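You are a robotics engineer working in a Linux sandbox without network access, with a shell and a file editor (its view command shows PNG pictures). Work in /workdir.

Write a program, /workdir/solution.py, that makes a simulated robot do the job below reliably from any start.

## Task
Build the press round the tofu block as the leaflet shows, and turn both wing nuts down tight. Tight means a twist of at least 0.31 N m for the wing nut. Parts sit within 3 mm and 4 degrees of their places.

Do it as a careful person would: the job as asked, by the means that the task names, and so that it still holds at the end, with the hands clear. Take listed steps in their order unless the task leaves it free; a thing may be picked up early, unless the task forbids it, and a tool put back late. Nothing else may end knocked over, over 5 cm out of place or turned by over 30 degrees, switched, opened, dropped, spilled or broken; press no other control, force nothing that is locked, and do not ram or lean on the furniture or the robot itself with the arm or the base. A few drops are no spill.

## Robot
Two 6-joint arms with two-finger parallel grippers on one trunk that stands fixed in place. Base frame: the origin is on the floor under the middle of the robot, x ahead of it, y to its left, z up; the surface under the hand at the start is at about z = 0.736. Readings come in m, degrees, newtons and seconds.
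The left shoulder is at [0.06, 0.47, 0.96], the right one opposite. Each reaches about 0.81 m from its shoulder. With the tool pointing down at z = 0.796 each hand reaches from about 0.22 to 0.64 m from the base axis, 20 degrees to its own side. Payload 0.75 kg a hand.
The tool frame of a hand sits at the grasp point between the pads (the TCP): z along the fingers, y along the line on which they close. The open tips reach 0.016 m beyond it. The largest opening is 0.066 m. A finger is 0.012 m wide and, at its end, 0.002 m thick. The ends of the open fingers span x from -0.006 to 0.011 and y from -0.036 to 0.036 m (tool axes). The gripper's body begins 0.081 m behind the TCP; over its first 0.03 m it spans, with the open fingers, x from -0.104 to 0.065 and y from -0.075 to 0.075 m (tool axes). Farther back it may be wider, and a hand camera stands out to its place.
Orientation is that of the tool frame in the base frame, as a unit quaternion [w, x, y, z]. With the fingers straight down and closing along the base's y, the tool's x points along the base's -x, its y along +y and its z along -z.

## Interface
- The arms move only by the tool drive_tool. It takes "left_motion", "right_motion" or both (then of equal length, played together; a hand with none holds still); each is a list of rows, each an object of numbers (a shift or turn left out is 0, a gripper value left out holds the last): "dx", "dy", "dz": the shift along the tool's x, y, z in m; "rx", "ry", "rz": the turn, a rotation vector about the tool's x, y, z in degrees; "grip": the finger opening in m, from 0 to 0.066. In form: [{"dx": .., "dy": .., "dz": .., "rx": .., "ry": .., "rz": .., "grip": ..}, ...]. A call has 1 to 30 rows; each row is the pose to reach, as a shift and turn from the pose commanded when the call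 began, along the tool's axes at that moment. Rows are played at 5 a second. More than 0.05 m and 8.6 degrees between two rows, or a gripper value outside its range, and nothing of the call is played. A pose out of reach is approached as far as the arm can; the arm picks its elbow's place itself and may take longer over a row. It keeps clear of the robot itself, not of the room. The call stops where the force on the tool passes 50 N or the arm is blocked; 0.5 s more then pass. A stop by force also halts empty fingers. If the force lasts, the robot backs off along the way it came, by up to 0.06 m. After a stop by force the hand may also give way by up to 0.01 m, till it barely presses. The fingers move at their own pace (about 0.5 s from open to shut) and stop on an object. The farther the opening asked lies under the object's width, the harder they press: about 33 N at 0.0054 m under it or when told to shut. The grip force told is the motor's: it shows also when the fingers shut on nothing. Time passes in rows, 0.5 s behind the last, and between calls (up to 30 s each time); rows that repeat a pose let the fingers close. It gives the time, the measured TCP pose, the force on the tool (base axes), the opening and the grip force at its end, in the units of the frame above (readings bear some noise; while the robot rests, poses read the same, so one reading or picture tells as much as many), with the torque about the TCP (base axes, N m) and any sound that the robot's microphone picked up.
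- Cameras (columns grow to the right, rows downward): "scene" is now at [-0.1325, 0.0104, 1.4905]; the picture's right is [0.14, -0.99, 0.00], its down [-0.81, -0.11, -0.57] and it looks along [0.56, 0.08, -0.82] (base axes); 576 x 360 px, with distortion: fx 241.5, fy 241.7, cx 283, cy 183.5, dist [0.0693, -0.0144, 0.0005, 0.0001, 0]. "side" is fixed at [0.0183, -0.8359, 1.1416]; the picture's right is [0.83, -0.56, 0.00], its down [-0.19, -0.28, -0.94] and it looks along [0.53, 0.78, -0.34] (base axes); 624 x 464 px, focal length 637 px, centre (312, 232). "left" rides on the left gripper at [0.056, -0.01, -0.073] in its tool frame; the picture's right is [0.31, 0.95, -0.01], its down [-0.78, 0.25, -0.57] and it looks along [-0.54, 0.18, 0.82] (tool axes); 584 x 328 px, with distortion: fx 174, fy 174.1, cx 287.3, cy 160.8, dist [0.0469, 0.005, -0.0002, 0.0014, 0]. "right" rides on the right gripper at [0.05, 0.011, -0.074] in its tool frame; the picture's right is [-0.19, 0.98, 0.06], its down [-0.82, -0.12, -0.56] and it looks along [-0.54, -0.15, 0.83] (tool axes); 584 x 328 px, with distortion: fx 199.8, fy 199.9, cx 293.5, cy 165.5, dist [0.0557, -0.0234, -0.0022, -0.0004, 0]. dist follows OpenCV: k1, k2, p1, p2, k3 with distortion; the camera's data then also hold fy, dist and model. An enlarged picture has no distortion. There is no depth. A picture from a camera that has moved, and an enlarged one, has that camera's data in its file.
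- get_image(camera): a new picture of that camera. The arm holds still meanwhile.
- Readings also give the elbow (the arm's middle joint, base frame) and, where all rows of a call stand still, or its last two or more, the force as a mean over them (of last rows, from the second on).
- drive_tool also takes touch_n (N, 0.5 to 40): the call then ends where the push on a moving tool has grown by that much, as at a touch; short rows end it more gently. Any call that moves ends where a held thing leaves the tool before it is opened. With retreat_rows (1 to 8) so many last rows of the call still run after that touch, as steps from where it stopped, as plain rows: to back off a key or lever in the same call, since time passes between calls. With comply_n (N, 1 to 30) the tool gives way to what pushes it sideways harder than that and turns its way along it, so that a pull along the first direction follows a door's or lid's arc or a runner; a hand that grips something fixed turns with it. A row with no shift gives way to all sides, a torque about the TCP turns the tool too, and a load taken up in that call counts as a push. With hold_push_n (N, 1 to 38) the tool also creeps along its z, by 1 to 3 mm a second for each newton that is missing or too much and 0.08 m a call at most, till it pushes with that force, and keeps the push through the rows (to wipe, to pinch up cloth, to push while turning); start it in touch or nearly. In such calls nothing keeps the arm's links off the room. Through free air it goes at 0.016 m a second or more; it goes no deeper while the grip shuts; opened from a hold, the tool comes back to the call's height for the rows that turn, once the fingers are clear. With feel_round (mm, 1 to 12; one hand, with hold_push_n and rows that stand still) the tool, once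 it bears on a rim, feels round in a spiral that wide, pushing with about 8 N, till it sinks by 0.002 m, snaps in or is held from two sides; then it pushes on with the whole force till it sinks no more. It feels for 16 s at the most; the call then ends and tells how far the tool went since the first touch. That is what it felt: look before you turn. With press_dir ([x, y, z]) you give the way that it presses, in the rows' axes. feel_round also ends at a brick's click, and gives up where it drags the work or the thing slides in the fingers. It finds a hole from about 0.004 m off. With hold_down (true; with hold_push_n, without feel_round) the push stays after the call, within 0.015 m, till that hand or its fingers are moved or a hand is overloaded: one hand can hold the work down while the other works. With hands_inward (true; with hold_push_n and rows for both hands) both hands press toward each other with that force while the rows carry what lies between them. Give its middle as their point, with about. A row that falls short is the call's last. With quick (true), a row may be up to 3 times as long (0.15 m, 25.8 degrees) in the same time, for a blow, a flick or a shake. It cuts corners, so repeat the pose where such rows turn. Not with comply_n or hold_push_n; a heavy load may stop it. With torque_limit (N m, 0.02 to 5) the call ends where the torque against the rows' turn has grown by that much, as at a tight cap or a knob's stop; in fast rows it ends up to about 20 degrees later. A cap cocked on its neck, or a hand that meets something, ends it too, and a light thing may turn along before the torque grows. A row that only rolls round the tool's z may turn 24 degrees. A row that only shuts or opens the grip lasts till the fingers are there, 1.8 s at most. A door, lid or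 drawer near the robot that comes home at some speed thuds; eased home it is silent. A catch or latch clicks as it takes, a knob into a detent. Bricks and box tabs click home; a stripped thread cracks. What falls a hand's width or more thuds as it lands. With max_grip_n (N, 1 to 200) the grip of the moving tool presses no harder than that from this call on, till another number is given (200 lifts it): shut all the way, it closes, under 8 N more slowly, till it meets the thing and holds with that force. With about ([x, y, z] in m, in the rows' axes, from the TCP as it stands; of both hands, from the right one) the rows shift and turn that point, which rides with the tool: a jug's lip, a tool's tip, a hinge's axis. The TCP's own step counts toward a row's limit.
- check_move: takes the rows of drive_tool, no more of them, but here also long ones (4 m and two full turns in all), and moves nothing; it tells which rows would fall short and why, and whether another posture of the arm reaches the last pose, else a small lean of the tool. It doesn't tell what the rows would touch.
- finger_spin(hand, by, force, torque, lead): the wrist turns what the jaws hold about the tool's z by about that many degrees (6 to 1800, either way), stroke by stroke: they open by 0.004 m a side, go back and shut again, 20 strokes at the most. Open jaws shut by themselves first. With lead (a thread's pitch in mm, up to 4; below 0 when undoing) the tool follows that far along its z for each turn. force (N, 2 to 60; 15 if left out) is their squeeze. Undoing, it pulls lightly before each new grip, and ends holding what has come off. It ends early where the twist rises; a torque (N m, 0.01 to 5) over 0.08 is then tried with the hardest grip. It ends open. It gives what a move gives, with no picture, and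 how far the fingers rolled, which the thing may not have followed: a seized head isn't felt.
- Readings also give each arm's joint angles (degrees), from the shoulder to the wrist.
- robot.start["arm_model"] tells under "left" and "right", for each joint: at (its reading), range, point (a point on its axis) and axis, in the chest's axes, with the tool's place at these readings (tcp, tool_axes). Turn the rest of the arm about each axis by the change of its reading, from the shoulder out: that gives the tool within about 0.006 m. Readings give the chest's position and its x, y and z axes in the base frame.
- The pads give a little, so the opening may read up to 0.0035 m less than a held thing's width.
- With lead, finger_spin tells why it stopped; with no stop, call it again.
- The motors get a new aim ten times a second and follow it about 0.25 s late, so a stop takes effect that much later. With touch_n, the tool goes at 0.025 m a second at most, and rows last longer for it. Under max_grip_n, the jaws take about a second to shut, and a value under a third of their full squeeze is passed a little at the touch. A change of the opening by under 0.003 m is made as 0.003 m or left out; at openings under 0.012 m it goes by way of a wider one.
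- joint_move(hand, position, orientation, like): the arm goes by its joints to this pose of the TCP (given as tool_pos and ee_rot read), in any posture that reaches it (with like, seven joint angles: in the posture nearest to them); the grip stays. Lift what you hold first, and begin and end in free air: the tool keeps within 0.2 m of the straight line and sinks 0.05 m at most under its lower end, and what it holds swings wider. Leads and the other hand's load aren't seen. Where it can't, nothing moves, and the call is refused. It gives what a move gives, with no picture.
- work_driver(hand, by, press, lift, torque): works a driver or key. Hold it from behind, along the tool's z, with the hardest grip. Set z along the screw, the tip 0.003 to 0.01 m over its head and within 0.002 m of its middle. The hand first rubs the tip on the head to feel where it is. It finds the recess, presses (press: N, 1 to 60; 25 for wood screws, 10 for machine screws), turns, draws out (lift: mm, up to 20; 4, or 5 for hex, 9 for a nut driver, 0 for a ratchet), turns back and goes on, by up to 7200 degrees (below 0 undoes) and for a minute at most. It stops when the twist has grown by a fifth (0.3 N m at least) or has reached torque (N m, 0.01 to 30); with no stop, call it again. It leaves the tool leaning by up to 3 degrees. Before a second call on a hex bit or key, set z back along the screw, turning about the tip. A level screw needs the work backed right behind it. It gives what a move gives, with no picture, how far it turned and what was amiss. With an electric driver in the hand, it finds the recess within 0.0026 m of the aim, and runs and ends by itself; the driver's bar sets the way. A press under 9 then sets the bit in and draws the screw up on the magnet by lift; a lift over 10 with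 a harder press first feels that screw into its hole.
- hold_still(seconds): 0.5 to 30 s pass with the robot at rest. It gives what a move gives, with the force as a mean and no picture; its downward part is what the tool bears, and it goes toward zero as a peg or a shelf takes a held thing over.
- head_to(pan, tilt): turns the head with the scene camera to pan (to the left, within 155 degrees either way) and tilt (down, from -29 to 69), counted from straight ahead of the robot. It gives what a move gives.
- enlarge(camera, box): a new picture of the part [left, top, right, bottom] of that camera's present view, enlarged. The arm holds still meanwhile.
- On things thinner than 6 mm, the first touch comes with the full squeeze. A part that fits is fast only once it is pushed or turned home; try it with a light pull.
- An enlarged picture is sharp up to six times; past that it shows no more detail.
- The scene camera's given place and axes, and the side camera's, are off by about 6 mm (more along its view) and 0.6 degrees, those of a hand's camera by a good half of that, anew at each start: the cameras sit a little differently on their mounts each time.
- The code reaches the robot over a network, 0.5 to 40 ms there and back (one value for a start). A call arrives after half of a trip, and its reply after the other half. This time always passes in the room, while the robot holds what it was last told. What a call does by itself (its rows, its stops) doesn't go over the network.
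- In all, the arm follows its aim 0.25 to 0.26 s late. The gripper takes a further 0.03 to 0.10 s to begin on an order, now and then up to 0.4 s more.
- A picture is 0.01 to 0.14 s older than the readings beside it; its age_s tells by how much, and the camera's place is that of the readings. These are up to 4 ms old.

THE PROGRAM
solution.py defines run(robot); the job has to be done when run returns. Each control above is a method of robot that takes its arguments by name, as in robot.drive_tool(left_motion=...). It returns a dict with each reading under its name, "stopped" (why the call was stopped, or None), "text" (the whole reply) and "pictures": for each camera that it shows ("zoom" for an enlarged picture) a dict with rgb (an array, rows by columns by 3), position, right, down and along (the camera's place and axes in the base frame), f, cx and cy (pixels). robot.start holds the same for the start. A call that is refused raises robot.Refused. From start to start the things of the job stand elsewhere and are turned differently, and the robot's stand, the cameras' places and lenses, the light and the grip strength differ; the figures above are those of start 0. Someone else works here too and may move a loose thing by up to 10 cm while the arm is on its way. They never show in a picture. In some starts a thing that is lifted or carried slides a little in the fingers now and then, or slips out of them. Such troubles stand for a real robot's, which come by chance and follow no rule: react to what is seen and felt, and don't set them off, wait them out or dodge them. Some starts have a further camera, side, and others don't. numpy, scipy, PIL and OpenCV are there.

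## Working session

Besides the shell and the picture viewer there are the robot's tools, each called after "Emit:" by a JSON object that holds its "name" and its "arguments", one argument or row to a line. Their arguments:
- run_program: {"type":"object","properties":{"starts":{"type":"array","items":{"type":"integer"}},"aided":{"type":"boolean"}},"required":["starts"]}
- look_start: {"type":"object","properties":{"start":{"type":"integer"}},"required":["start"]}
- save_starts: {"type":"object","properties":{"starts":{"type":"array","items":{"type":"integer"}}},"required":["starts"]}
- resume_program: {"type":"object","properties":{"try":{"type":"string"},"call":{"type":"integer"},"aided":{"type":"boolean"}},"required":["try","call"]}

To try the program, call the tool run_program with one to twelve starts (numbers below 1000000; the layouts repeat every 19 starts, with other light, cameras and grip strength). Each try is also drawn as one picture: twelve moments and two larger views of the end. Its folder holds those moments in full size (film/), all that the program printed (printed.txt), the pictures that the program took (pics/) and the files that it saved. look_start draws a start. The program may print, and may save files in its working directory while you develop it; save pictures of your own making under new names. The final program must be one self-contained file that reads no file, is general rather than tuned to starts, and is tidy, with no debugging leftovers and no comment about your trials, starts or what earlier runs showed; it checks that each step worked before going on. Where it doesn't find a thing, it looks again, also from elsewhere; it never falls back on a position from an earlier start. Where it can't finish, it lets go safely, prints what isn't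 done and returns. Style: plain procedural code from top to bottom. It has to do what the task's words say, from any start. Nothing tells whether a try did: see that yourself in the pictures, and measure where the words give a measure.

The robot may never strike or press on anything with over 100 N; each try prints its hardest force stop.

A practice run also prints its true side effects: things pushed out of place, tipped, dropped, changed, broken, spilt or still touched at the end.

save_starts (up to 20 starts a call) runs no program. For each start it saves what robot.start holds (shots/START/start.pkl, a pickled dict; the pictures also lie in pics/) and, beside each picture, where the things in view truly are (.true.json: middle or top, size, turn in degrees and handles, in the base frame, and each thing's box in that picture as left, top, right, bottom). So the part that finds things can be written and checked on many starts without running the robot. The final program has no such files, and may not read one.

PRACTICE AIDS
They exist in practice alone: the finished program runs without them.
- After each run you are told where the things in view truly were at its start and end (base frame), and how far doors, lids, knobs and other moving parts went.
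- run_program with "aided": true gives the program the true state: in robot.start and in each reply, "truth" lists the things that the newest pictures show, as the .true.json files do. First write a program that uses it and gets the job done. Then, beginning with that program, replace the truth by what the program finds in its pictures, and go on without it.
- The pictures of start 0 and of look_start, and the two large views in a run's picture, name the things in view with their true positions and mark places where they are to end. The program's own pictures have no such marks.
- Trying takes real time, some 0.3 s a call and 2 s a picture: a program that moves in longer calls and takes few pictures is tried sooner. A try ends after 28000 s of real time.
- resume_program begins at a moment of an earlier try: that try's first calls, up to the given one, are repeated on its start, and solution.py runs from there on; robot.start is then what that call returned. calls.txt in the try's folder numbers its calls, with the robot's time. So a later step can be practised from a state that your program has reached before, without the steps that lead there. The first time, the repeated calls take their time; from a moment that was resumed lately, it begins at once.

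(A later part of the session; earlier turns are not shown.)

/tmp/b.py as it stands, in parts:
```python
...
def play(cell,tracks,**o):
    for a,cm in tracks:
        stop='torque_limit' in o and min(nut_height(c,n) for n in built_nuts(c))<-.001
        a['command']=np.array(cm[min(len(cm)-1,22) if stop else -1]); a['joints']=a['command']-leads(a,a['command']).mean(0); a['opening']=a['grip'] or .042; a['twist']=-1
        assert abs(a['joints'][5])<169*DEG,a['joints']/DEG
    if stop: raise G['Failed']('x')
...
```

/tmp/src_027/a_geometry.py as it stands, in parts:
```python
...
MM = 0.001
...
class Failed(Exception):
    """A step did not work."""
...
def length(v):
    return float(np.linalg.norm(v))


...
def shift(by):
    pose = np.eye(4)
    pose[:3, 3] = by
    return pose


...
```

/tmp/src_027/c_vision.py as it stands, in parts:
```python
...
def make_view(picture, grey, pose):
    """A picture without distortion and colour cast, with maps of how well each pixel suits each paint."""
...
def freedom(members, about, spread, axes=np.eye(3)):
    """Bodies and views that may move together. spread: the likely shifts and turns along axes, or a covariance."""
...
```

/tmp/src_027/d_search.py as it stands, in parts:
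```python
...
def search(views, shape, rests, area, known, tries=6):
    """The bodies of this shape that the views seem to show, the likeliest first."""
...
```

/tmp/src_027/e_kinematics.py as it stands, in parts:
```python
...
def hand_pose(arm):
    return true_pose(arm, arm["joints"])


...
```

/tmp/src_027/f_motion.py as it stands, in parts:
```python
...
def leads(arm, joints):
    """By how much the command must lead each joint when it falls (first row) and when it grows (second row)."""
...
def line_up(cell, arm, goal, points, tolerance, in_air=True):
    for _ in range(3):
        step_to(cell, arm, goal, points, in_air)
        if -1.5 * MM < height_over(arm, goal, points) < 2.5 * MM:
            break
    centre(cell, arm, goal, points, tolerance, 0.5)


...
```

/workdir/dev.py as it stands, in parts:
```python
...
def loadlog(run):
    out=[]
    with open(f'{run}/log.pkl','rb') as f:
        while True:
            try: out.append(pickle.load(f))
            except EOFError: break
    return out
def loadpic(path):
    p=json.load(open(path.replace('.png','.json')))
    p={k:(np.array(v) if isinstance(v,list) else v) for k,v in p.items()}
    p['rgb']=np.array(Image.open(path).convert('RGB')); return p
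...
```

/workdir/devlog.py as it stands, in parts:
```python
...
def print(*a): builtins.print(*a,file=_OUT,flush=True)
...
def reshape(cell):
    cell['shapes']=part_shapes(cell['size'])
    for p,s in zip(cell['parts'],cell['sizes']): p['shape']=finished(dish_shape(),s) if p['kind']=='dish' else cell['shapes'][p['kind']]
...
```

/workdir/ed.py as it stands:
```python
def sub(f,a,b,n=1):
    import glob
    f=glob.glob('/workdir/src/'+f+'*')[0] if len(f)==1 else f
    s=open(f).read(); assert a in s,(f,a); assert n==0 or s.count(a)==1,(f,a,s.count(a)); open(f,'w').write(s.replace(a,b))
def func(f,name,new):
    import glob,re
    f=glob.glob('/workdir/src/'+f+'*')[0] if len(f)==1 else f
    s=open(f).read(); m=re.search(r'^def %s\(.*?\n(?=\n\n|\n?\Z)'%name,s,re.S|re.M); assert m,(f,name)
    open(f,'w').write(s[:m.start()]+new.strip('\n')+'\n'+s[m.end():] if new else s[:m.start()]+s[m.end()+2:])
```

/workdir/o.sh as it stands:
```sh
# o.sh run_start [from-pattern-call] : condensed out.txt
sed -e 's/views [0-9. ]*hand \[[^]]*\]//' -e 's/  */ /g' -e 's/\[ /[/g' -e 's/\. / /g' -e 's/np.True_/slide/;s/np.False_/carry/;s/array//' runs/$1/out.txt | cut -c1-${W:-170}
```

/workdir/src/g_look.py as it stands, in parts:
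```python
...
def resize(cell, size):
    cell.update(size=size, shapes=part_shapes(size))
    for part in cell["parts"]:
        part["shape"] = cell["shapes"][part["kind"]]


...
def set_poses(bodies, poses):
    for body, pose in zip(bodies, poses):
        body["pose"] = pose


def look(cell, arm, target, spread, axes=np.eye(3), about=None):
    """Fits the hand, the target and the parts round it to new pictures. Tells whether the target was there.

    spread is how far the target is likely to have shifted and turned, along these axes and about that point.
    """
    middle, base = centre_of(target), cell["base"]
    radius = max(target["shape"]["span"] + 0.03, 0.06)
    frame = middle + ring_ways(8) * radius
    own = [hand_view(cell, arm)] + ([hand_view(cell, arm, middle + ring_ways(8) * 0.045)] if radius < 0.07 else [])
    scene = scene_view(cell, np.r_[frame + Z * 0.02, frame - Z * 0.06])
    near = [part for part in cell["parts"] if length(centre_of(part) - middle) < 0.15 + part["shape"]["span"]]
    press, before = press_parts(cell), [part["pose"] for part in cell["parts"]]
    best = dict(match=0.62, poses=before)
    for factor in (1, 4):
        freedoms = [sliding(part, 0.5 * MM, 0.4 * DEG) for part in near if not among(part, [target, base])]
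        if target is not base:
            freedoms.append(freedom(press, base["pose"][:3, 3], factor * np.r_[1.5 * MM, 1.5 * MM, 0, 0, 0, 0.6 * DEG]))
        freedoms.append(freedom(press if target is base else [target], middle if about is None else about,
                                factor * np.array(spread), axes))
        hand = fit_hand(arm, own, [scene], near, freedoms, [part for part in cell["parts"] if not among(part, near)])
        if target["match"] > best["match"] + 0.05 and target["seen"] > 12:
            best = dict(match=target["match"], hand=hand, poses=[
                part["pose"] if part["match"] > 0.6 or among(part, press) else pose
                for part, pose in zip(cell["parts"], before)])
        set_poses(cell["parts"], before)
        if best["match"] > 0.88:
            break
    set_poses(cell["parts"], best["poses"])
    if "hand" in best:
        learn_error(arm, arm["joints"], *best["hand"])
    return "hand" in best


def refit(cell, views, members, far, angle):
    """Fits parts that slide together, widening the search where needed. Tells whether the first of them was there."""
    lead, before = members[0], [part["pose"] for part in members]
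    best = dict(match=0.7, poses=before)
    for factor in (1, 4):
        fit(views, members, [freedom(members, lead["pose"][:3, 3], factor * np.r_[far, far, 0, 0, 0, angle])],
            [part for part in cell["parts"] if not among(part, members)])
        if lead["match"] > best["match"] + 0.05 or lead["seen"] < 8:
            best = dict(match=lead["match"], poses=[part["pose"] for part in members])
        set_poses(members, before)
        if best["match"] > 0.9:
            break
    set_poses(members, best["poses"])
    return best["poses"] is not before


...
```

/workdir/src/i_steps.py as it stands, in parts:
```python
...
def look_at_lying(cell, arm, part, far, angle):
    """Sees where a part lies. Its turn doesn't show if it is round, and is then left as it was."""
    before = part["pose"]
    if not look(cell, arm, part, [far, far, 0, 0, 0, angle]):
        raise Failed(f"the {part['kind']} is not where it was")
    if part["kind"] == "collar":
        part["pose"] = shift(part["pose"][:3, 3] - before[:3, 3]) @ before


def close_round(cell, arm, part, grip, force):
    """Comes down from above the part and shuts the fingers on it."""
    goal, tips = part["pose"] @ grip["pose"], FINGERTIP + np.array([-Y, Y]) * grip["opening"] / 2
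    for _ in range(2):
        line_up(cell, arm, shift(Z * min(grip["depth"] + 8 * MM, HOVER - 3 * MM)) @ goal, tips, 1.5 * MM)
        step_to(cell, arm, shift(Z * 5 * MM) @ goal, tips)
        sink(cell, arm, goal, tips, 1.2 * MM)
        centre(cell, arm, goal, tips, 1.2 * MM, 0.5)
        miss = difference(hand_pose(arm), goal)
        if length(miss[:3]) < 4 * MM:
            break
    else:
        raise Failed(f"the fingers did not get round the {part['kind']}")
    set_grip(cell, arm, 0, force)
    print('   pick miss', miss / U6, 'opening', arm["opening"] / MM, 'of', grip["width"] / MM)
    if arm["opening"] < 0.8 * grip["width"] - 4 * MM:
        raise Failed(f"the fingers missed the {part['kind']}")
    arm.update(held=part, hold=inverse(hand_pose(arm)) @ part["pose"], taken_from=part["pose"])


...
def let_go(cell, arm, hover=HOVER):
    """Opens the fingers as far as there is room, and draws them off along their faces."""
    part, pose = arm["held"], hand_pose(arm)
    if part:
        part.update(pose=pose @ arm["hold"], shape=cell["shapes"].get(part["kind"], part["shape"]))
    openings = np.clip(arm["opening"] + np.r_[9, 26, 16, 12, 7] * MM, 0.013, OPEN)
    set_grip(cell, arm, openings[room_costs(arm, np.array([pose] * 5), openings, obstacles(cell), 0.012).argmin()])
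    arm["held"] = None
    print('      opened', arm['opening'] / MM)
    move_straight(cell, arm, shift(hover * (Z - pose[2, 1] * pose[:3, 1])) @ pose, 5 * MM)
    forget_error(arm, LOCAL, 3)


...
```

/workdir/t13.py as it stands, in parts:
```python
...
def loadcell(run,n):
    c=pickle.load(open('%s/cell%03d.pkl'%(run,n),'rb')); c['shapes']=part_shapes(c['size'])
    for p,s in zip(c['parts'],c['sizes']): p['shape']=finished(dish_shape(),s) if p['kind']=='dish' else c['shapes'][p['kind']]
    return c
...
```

```bash
cd /workdir && cat > /tmp/e.py <<'E'
from ed import *
sub('g','''def look(cell, arm, target''','''def wider_and_wider(members):
    """Yields how widely to search. A long part is also tried farther along, since its long edges suit anywhere."""
    yield from (1, 4)
    for slide in (-0.035, 0.035) * int(members[0]["shape"]["span"] > 0.04):
        motion = shift(slide * members[0]["pose"][:3, 0])
        set_poses(members, [motion @ member["pose"] for member in members])
        yield 4


def look(cell, arm, target''')
sub('g','''    best = dict(match=0.62, poses=before)
    for factor in (1, 4):''','''    best, members = dict(match=0.62, poses=before), press if target is base else [target]
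    for factor in wider_and_wider(members):''')
sub('g','''        freedoms.append(freedom(press if target is base else [target], middle if about is None else about,
                                factor * np.array(spread), axes))''','''        freedoms.append(freedom(members, middle if about is None else about, factor * np.array(spread), axes))''')
sub('g','''    set_poses(cell["parts"], best["poses"])
    if "hand" in best:''','''    set_poses(cell["parts"], best["poses"])
    target["match"] = best["match"]
    if "hand" in best:''')
sub('g','''    best = dict(match=0.7, poses=before)
    for factor in (1, 4):''','''    best = dict(match=0.7, poses=before)
    for factor in wider_and_wider(members):''')
sub('g','''    set_poses(members, best["poses"])
    return''','''    set_poses(members, best["poses"])
    lead["match"] = best["match"]
    return''')
sub('i','''    if part["kind"] == "collar":
        part["pose"] = shift(part["pose"][:3, 3] - before[:3, 3]) @ before
''','''    if part["kind"] == "collar":
        part["pose"] = shift(part["pose"][:3, 3] - before[:3, 3]) @ before
    if length((part["pose"] - before)[:3, 3]) > 0.01:
        raise Failed(f"the {part['kind']} has been moved")
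''')
sub('i','''    for _ in range(2):
        line_up(cell, arm, shift(Z * min(grip["depth"]''','''    for tolerance in (2.8 * MM, 4 * MM):
        line_up(cell, arm, shift(Z * min(grip["depth"]''')
sub('i','''        if length(miss[:3]) < 4 * MM:''','''        if length(miss[:3]) < tolerance:''')
sub('i','''    """Opens the fingers as far as there is room, and draws them off along their faces."""
    part, pose = arm["held"], hand_pose(arm)
''','''    """Stops pressing, opens the fingers as far as there is room, and draws them off along their faces."""
    part, pose = arm["held"], hand_pose(arm)
    slack = np.minimum(arm["command"], arm["joints"] + leads(arm, arm["joints"]).mean(0))
    play(cell, [(arm, [np.where(np.arange(6) == 1, slack, arm["command"])])])
''')
E
PYTHONPATH=$PYTHONPATH:/workdir python /tmp/e.py; W=120 ./o.sh 028_start38 | grep -B24 -A8 "Trouble" | grep -v "centre\|INSPECT"; echo; W=120 ./o.sh 028_start46 | grep -B3 -A6 "Trouble: the narrow" | grep -v "centre\|INSPECT";  W=120 ./o.sh 028_start46 | grep -B4 "Trouble: the collar" | grep -v "centre\|INSPECT" | head -16
```

```text
 pick miss [-0.2 -0.8 -1.2 -0.1 0.4 -0.2] opening 11.2 of 12.353273430715094
 [451] look narrow end m 0.95/56 moved [-0.9 0.3 1.5 -0.2 -1.2 0.4]
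 aim (67, 0, 62, 90) 0.0
 [455] look narrow end m 0.93/64 moved [-0.3 0.1 -0.4 0.2 1.7 -0.3]
 [458] look narrow end m 0.96/62 moved [0 -0.1 -0.1 -0.1 -0.1 -0.1]
 sink 21.1 [-0.2 -0 22.4 0 0.2 0 ]
 sink 18.9 [0 -0 20.4 0.2 0.3 -0.1]
 sink 16.7 [0.1 0.8 17.4 0.3 0.4 0.2]
 sink 14.5 [0 0.9 17.1 0.3 0.4 0.2]
 sink 12.3 [-0.4 -1 13.9 -0.2 0.6 -0.1]
 sink 10.1 [-0.2 -1.4 10.4 -0.5 0.6 -0 ]
 sink 7.9 [-0.1 -0.5 9.3 -0.3 0.5 0 ]
 sink 5.7 [-0 0.2 7.2 -0 0.5 -0 ]
 sink 3.5 [-0.2 0.6 5.5 0.1 0.6 -0.1]
 sink 3.2 [0.2 0.6 5.1 -0.4 0.6 -0.1]
 sink 1.0 [0.5 0.7 4 -0.4 0.6 -0 ]
 sink -1.2 [0.4 0.9 2.1 -0.5 0.6 0.1]
 opened 37.199999999999996
 [475] look narrow end m 0.79/79 moved [-1.6 -1.7 0.1 -0.4 0.2 -0.2]
 [475] look narrow end m 0.86/82 moved [-5.7 -1.2 4 -5.8 1.8 0.3]
 PLACED narrow end [-5.9 -1.4 6.1 -6.3 2.4 0.4]
Trouble: the narrow end does not sit down in its place.
 review narrow end 0.89 [2.2 0.7 -0.6] dish 1.00 [-2.4 0.6 -0.1]
CLEAR narrow end 0.4 left at [10 0 11.] tilt -24 lean 0 w12 o38
 [485] look narrow end m 0.50/75 moved [-0.6 -1.2 0 0 0 0.9]
 [485] look narrow end m 0.69/70 moved [6.5 -0.8 0 0 0 1.6]
 sink 5.9 [0.7 -0.2 4.9 0.2 0.4 0.2]
 sink 3.7 [0.6 -0 2.9 0.4 0.4 0.2]
 sink 1.5 [0.3 0 0.1 0.6 0.5 0.1]

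 [521] look narrow end m 0.84/48 moved [-0.1 -0.7 -0.1 -1.5 0.1 0.4]
 [521] look narrow end m 0.91/57 moved [-8.2 -0.9 4.3 -3.9 -0.2 -0.2]
 PLACED narrow end [-8.7 -2.3 4.4 -4.6 -0.2 -0.4]
Trouble: the narrow end does not sit down in its place.
 review narrow end 0.91 [4.5 0.3 0.4] dish 0.88 [-1.4 0.3 -0.3]
CLEAR narrow end 0.5 left at [10 0 11.] tilt -24 lean 0 w12 o38
 [530] look narrow end m 0.76/67 moved [-3.8 0.1 0 0 0 0.6]
 [530] look narrow end m 0.75/69 moved [-4.2 0.1 0 0 0 0.6]
 sink 2.9 [-1.2 -0.2 2.4 0.1 0.1 -0.2]
 [766] look collar m 0.95/168 moved [0.9 -1.9 0.1 0.7 0.1 -0 ]
 aim (-103, 0, 118, 0) 0.00011635883505789685
 [771] look collar m 0.63/157 moved [0.2 -0.3 -0.2 0.1 0 0 ]
 [771] look collar m 0.61/158 moved [0.5 -0.6 -0.4 -0 -0.2 0.1]
Trouble: the collar is not seen in the fingers.
--
 pick miss [0.1 0.1 -0.8 0.2 -0.3 0.1] opening 19.4 of 20.992789282224994
 [802] look collar m 0.63/149 moved [1.8 -2.1 0.3 0.6 1.4 -0.2]
 [802] look collar m 0.54/92 moved [10.6 -9.4 -9.8 15.8 20.3 -0.2]
Trouble: the collar is not seen in the fingers.
--
 pick miss [-1 -0.1 -0.9 -0.1 0.5 -0.4] opening 19.4 of 20.992789282224994
 [833] look collar m 0.58/160 moved [2.9 -4.3 -0.7 3.8 -1.7 0.7]
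 [833] look collar m 0.63/155 moved [2.6 -3.9 -0.5 3.5 -3.1 0.9]
Trouble: the collar is not seen in the fingers.
--
```

```bash
cd /workdir && python - <<'E'
import cv2,numpy as np
fs=['028_start38/look475_0','028_start38/look475_1','028_start46/look521_0','028_start46/look802_1','028_start46/look802_2','028_start46/look771_1']
ims=[cv2.resize(cv2.imread('runs/'+f+'.jpg'),(640,380),interpolation=cv2.INTER_AREA) for f in fs]
cv2.imwrite('/tmp/m.png',np.vstack([np.hstack(ims[i:i+2]) for i in (0,2,4)]))
E
cat > /tmp/a.py <<'E'
from dev import *
import sys
for run,n in (('028_start38',475),('028_start46',521)):
  for name,kw,r in loadlog('runs/'+run):
    if r['n']==n: print([(t['name'][:10],t['centre'],t['foot_top_z'],t['yaw']) for t in r['truth'] if 'end' in t['name'] and t['centre'][0]<.39 and abs(t['centre'][1])<.15])
E
PYTHONPATH=$PYTHONPATH:/workdir python /tmp/a.py
```

```text
[('wide end b', [0.352, -0.113, 0.78], [0.759, 0.8], 0.0), ('wide end b', [0.353, 0.025, 0.78], [0.759, 0.8], 180.0), ('narrow end', [0.352, -0.112, 0.811], [0.8, 0.821], 0.0), ('narrow end', [0.354, 0.026, 0.811], [0.8, 0.821], 0.0)]
[('wide end b', [0.355, 0.034, 0.773], [0.753, 0.793], -2.0), ('wide end b', [0.35, -0.1, 0.773], [0.753, 0.793], 178.0), ('narrow end', [0.35, -0.1, 0.803], [0.793, 0.813], -2.0), ('narrow end', [0.354, 0.034, 0.803], [0.793, 0.813], -2.0)]
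```

View /tmp/m.png

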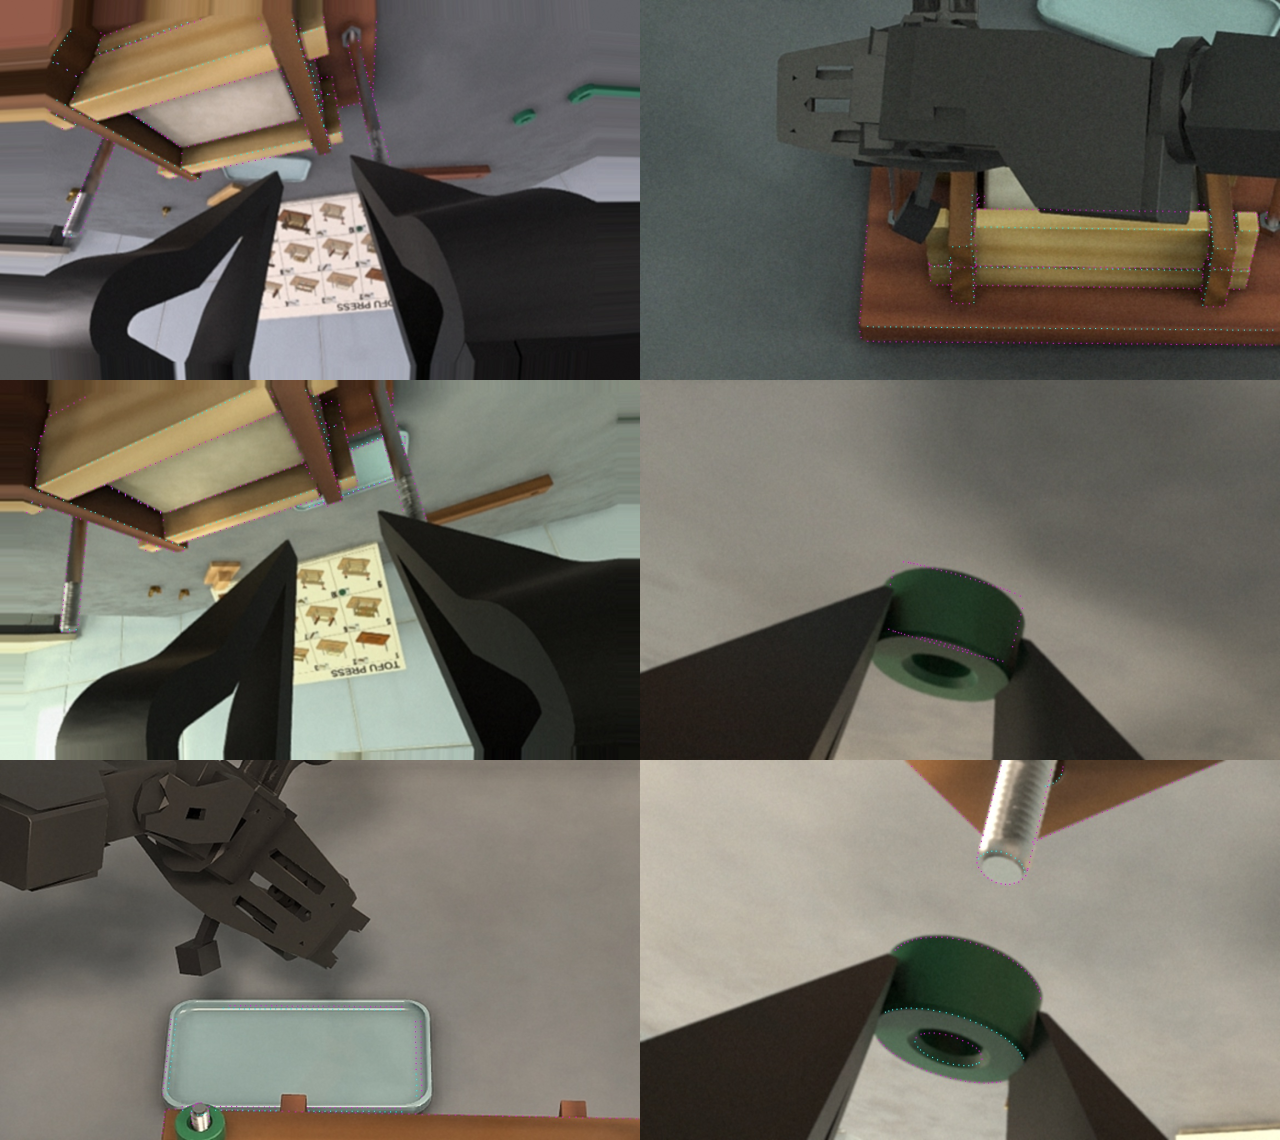

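```bash
cd /workdir && cat t13.py | head -20; cat > /tmp/a.py <<'E'
from t13 import *
import json
run='runs/028_start46'; c=loadcell(run,32); g=c['arms'][0]['grey']; print('grey',g)
L=loadlog(run); fs=sorted(glob.glob(run+'/pics/*_left.png')+glob.glob(run+'/pics/*_zoom.png'),key=lambda f:int(f.split('/')[-1].split('_')[0]))[1:]
ns=[(r['n'],kw.get('camera'),name) for name,kw,r in L if name=='enlarge' or (name=='get_image' and kw['camera']=='left')]
print(len(fs),len(ns)); ims=[]
for f,(n,cam,name) in zip(fs,ns):
    if cam=='left' and n in (520,764,765,769,770,800,801):
        p=loadpic(f); v=make_view(p,g,np.eye(4)); m=np.median(p['rgb'][:60].reshape(-1,3),0); print(n,name,f[-14:],m,(m/g).round(2).tolist())
        ims.append(np.hstack([v['rgb'],(v['paints'][...,[1,3,0]]*255).astype(np.uint8)]))
cv2.imwrite('/tmp/m.png',cv2.resize(np.vstack(ims[3:]),None,fx=.7,fy=.7,interpolation=cv2.INTER_AREA)[...,::-1])
E
PYTHONPATH=$PYTHONPATH:/workdir python /tmp/a.py
```

```text
from sim import *
import glob
def loadcell(run,n):
    c=pickle.load(open('%s/cell%03d.pkl'%(run,n),'rb')); c['shapes']=part_shapes(c['size'])
    for p,s in zip(c['parts'],c['sizes']): p['shape']=finished(dish_shape(),s) if p['kind']=='dish' else c['shapes'][p['kind']]
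    return c
def dishvar(L,W,H,size):
    shape = new_shape()
    add_solid(shape, box_corners((-L+3, -W+3, 0), (L-3, W-3, DISH_FLOOR)), BLUE)
    for out, along, far, half in ((X, Y, L, W-10), (-X, Y, L, W-10), (Y, X, W, L-10), (-Y, X, W, L-10)):
        a, b = out * far + along * half, out * far - along * half
        add_line(shape, a + H * Z, b + H * Z, out, Z, 1.0, BLUE)
        add_line(shape, a - 2 * out, b - 2 * out, out, -Z, 1.0, BLUE, 0.5)
        add_line(shape, a + H * Z - 3 * out, b + H * Z - 3 * out, -out, Z, 0.5, BLUE, 0.5)
        add_solid(shape, box_corners(b - 3 * out - 5 * along, a + 5 * along + H * Z), BLUE)
    return finished(shape,size)
if __name__=='__main__':
  ims=[]
  for run in ['runs/009_start21','runs/009_start24','runs/009_start4','runs/009_start8','runs/007_start1','runs/007_start3']:
    L,P=pics(run); T=[r['truth'] for n,k,r in L if n=='enlarge'][0]
grey [151.78 155.89 154.33]
402 402
764 get_image s/815_left.png [141. 145. 144.] [0.93, 0.93, 0.93]
765 enlarge s/816_zoom.png [154. 148. 137.] [1.01, 0.95, 0.89]
769 get_image s/820_left.png [137. 133. 132.] [0.9, 0.85, 0.86]
770 enlarge s/821_zoom.png [168. 162. 150.] [1.11, 1.04, 0.97]
800 get_image s/852_left.png [132. 139. 138.] [0.87, 0.89, 0.89]
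801 enlarge s/853_zoom.png [101.  99.  92.] [0.67, 0.64, 0.6]
```

```bash
cd /workdir && wc src/*.py && cat build.py && cat devlog.py && cat /tmp/s.py && cat /tmp/n.py && cat ed.py
```

```text
   103    337   2493 src/a_geometry.py
   233   1665  12326 src/b_shapes.py
   287   1852  15572 src/c_vision.py
    74    495   4040 src/d_search.py
   100    624   4622 src/e_kinematics.py
   210   1359  10835 src/f_motion.py
   312   1730  14944 src/g_look.py
   291   2180  16735 src/h_plan.py
   161    954   7661 src/i_steps.py
    64    376   3091 src/j_base.py
   237   1570  12258 src/k_build.py
   206   1184   9069 src/l_nuts.py
    84    376   3188 src/n_run.py
  2362  14702 116834 total
# build.py [script.py|-] [run_dir call]  -> dev solution.py
import sys,glob,pickle,zlib,base64,json
from dev import loadpic
s=''.join(open(f).read() for f in sorted(glob.glob('/workdir/src/*.py')))+open('/workdir/devlog.py').read()
if len(sys.argv)>2:
    run=sys.argv[2]; cell=pickle.load(open('%s/cell%03d.pkl'%(run,int(sys.argv[3])),'rb')); st=run.split('start')[1].split('_')[0].strip('/')
    first=sorted(glob.glob(f'/workdir/runs/*_start{st}/pics/000_left.png'))[0]
    pics={c:loadpic(first.replace('left',c)) for c in('left','right','scene')}
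    for p in pics.values(): p['rgb']=p['rgb'].shape
    s+='CALL=%d\n'%int(sys.argv[3])
    s+='STATE=%r\n'%base64.b64encode(zlib.compress(pickle.dumps((cell,pics))))
if sys.argv[1]!='-': s+=open(sys.argv[1]).read()
open('/workdir/solution.py','w').write(s); compile(s,'s','exec')
import pickle, time
np.set_printoptions(suppress=True, linewidth=200, precision=1)
U6=np.r_[[MM]*3,[DEG]*3]
class Log:
    def __init__(s, robot):
        s.robot=robot; s.start=robot.start; s.Refused=robot.Refused; s.n=globals().get('CALL',0); s.last=None
        s.f=open('log.pkl','wb'); s.rec('start',{},robot.start)
    def rec(s,name,kw,r):
        r=dict(r); r['n']=s.n; r['pictures']={k:{a:b for a,b in v.items() if a!='rgb'} for k,v in r.get('pictures',{}).items()}
        pickle.dump((name,kw,r),s.f); s.f.flush()
    def __getattr__(s,name):
        if name.startswith('__'): raise AttributeError(name)
        def f(**kw):
            s.n+=1
            r=getattr(s.robot,name)(**kw); s.rec(name,kw,r)
            if 'time' in r: s.last=r
            if r.get('stopped'): print('  [%d] STOP'%s.n,name,r['stopped'])
            snd=[k+': '+str(v) for k,v in r.items() if 'sound' in k.lower() or 'heard' in k.lower() or 'out of reach' in k]
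            if snd: print('  [%d]'%s.n,snd)
            return r
        return f
import zlib, base64, builtins
_OUT=open('out.txt','w')
def print(*a): builtins.print(*a,file=_OUT,flush=True)
def say(*a): print(*a); builtins.print(*a)
_fit_hand=fit_hand; ROB=[None]; _make_view=make_view
def make_view(picture,grey,pose):
    v=_make_view(picture,grey,pose); v['grey']=grey; return v
def _overlay(view,bodies,others):
    im=cv2.resize(view['rgb'],None,fx=2,fy=2,interpolation=cv2.INTER_CUBIC)
    s=visible_samples(view,list(bodies),list(others)+view.get('hiding',[]),5)
    for p,c in zip(s['pixel'],s['crease']):
        q=((p+0.5)*2-0.5).round().astype(int)
        im[max(q[1],0):q[1]+2,max(q[0],0):q[0]+2]=(0,255,255) if c else (255,0,255)
    return im
def fit_hand(arm,own,other,bodies,freedoms,others=()):
    P=true_pose(arm,own[0]['joints']); r=_fit_hand(arm,own,other,bodies,freedoms,others)
    if freedoms:
        n=ROB[0].n; t=freedoms[-1]['members'][0]
        for i,v in enumerate(own+other): cv2.imwrite('look%03d_%d.jpg'%(n,i),_overlay(v,bodies,others)[...,::-1])
        print('  [%d] look'%n,t['kind'],'m %.2f/%d'%(t['match'],t['seen']),'views',*['%.2f'%v['match'] for v in own+other],'hand',(difference(P,r[0])/U6).round(1),'moved',(freedoms[-1]['basis']@freedoms[-1]['amount']/U6).round(1))
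    return r
KIND={'tofu block':'tofu','narrow side board':'narrow side','wide end board':'wide end','wide side board':'wide side','narrow end board':'narrow end','pressing plate':'plate','cross bar':'bar','press collar':'collar','wing nut':'nut'}
def truth(cell,out=None):
    if 'truth' not in cell['robot'].start: return
    T=cell['robot'].get_image(camera='scene')['truth']; b=[t for t in T if t['name']=='press base']
    if not b: return
    B=inverse(level_pose(np.r_[b[0]['centre'][:2],b[0]['foot_top_z'][0]],b[0]['yaw']*DEG)); r=[]
    for t in T:
        k=KIND.get(t['name']); p=carry_points(B,np.r_[t['centre'][:2],t['foot_top_z'][0]])
        if k and abs(p[0])<.135 and abs(p[1])<.075:
            d,pl=min((((p-np.array(pl[:3])*cell['size'])/MM,pl) for pl in STEPS[k][0]),key=lambda d:length(d[0])); a=wrap(t['yaw']-b[0]['yaw']-pl[3],180)*(k not in('nut','collar'))
            r.append(''.join(w[0] for w in k.split())+(' %.1f'%length(d) if length(d)<2.3 and abs(a)<3 else ' !(%.1f %.1f %.1f %.0f)'%(*d,a)))
    (out or print)('   TRUE yaw',b[0]['yaw'],*r)
def save(cell):
    truth(cell)
    c={k:v for k,v in cell.items() if k not in('robot','shapes')}; sh=[p.pop('shape') for p in cell['parts']]
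    c['sizes']=[s['size'] for s in sh]
    open('cell%03d.pkl'%cell['robot'].n,'wb').write(pickle.dumps(c)); print('  checkpoint',cell['robot'].n)
    for p,s in zip(cell['parts'],sh): p['shape']=s
def reshape(cell):
    cell['shapes']=part_shapes(cell['size'])
    for p,s in zip(cell['parts'],cell['sizes']): p['shape']=finished(dish_shape(),s) if p['kind']=='dish' else cell['shapes'][p['kind']]
def begin(robot):
    robot=ROB[0]=Log(robot)
    if 'STATE' in globals():
        cell,pics=pickle.loads(zlib.decompress(base64.b64decode(STATE))); cell['robot']=robot; reshape(cell)
        robot.start=dict(robot.start,pictures={k:dict(v,rgb=np.zeros(v['rgb'],np.uint8)) for k,v in pics.items()})
        return cell
    cell=survey(robot); save(cell); return cell
def gd(g):
    P=g['pose']; z=P[:3,2]; return 'at %s tilt %.0f lean %.0f w%.0f o%.0f'%((carry_points(P,[.0027,0,.016])/MM).round(),np.arctan2(z[0],-z[2])/DEG,np.arcsin(z[1])/DEG,g['width']/MM,g['opening']/MM)
T0=time.time(); _next_step=next_step
def next_step(cell):
    if time.time()-T0>3600: raise RuntimeError("dev time")
    return _next_step(cell)
def run(robot):
    import traceback
    cell=None
    try: cell=begin(robot); work(cell); inspect(cell); save(cell); truth(cell,say)
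    except Exception as e: print(traceback.format_exc()); say('EXC',repr(e)[:200])
    say('built',cell and len(cell['built']),'next',cell and _next_step(cell) and _next_step(cell)[0].__name__,'real %.0f'%(time.time()-T0),'troubles',open('out.txt').read().count('Trouble'))
T0=time.time(); _next_step=next_step
def next_step(cell):
    if time.time()-T0>2400: raise RuntimeError("dev time")
    return _next_step(cell)
def run(robot):
    import traceback
    global straighten
    for k in ('narrow side','wide end','wide side','narrow end'): del STEPS[k]
    STEPS['plate']=(STEPS['plate'][0],0,()); straighten=inspect
    for k in ('narrow side board','wide end board','wide side board','narrow end board'): del KIND[k]
    cell=None
    try: cell=begin(robot); work(cell); inspect(cell); save(cell); truth(cell,say)
    except Exception as e: print(traceback.format_exc()); say('EXC',repr(e)[:200])
    say('built',cell and len(cell['built']),'next',cell and _next_step(cell) and _next_step(cell)[0].__name__,'real %.0f'%(time.time()-T0),'troubles',open('out.txt').read().count('Trouble'))
def sub(f,a,b,n=1):
    import glob
    f=glob.glob('/workdir/src/'+f+'*')[0] if len(f)==1 else f
    s=open(f).read(); assert a in s,(f,a); assert n==0 or s.count(a)==1,(f,a,s.count(a)); open(f,'w').write(s.replace(a,b))
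def func(f,name,new):
    import glob,re
    f=glob.glob('/workdir/src/'+f+'*')[0] if len(f)==1 else f
    s=open(f).read(); m=re.search(r'^def %s\(.*?\n(?=\n\n|\n?\Z)'%name,s,re.S|re.M); assert m,(f,name)
    open(f,'w').write(s[:m.start()]+new.strip('\n')+'\n'+s[m.end():] if new else s[:m.start()]+s[m.end()+2:])
```

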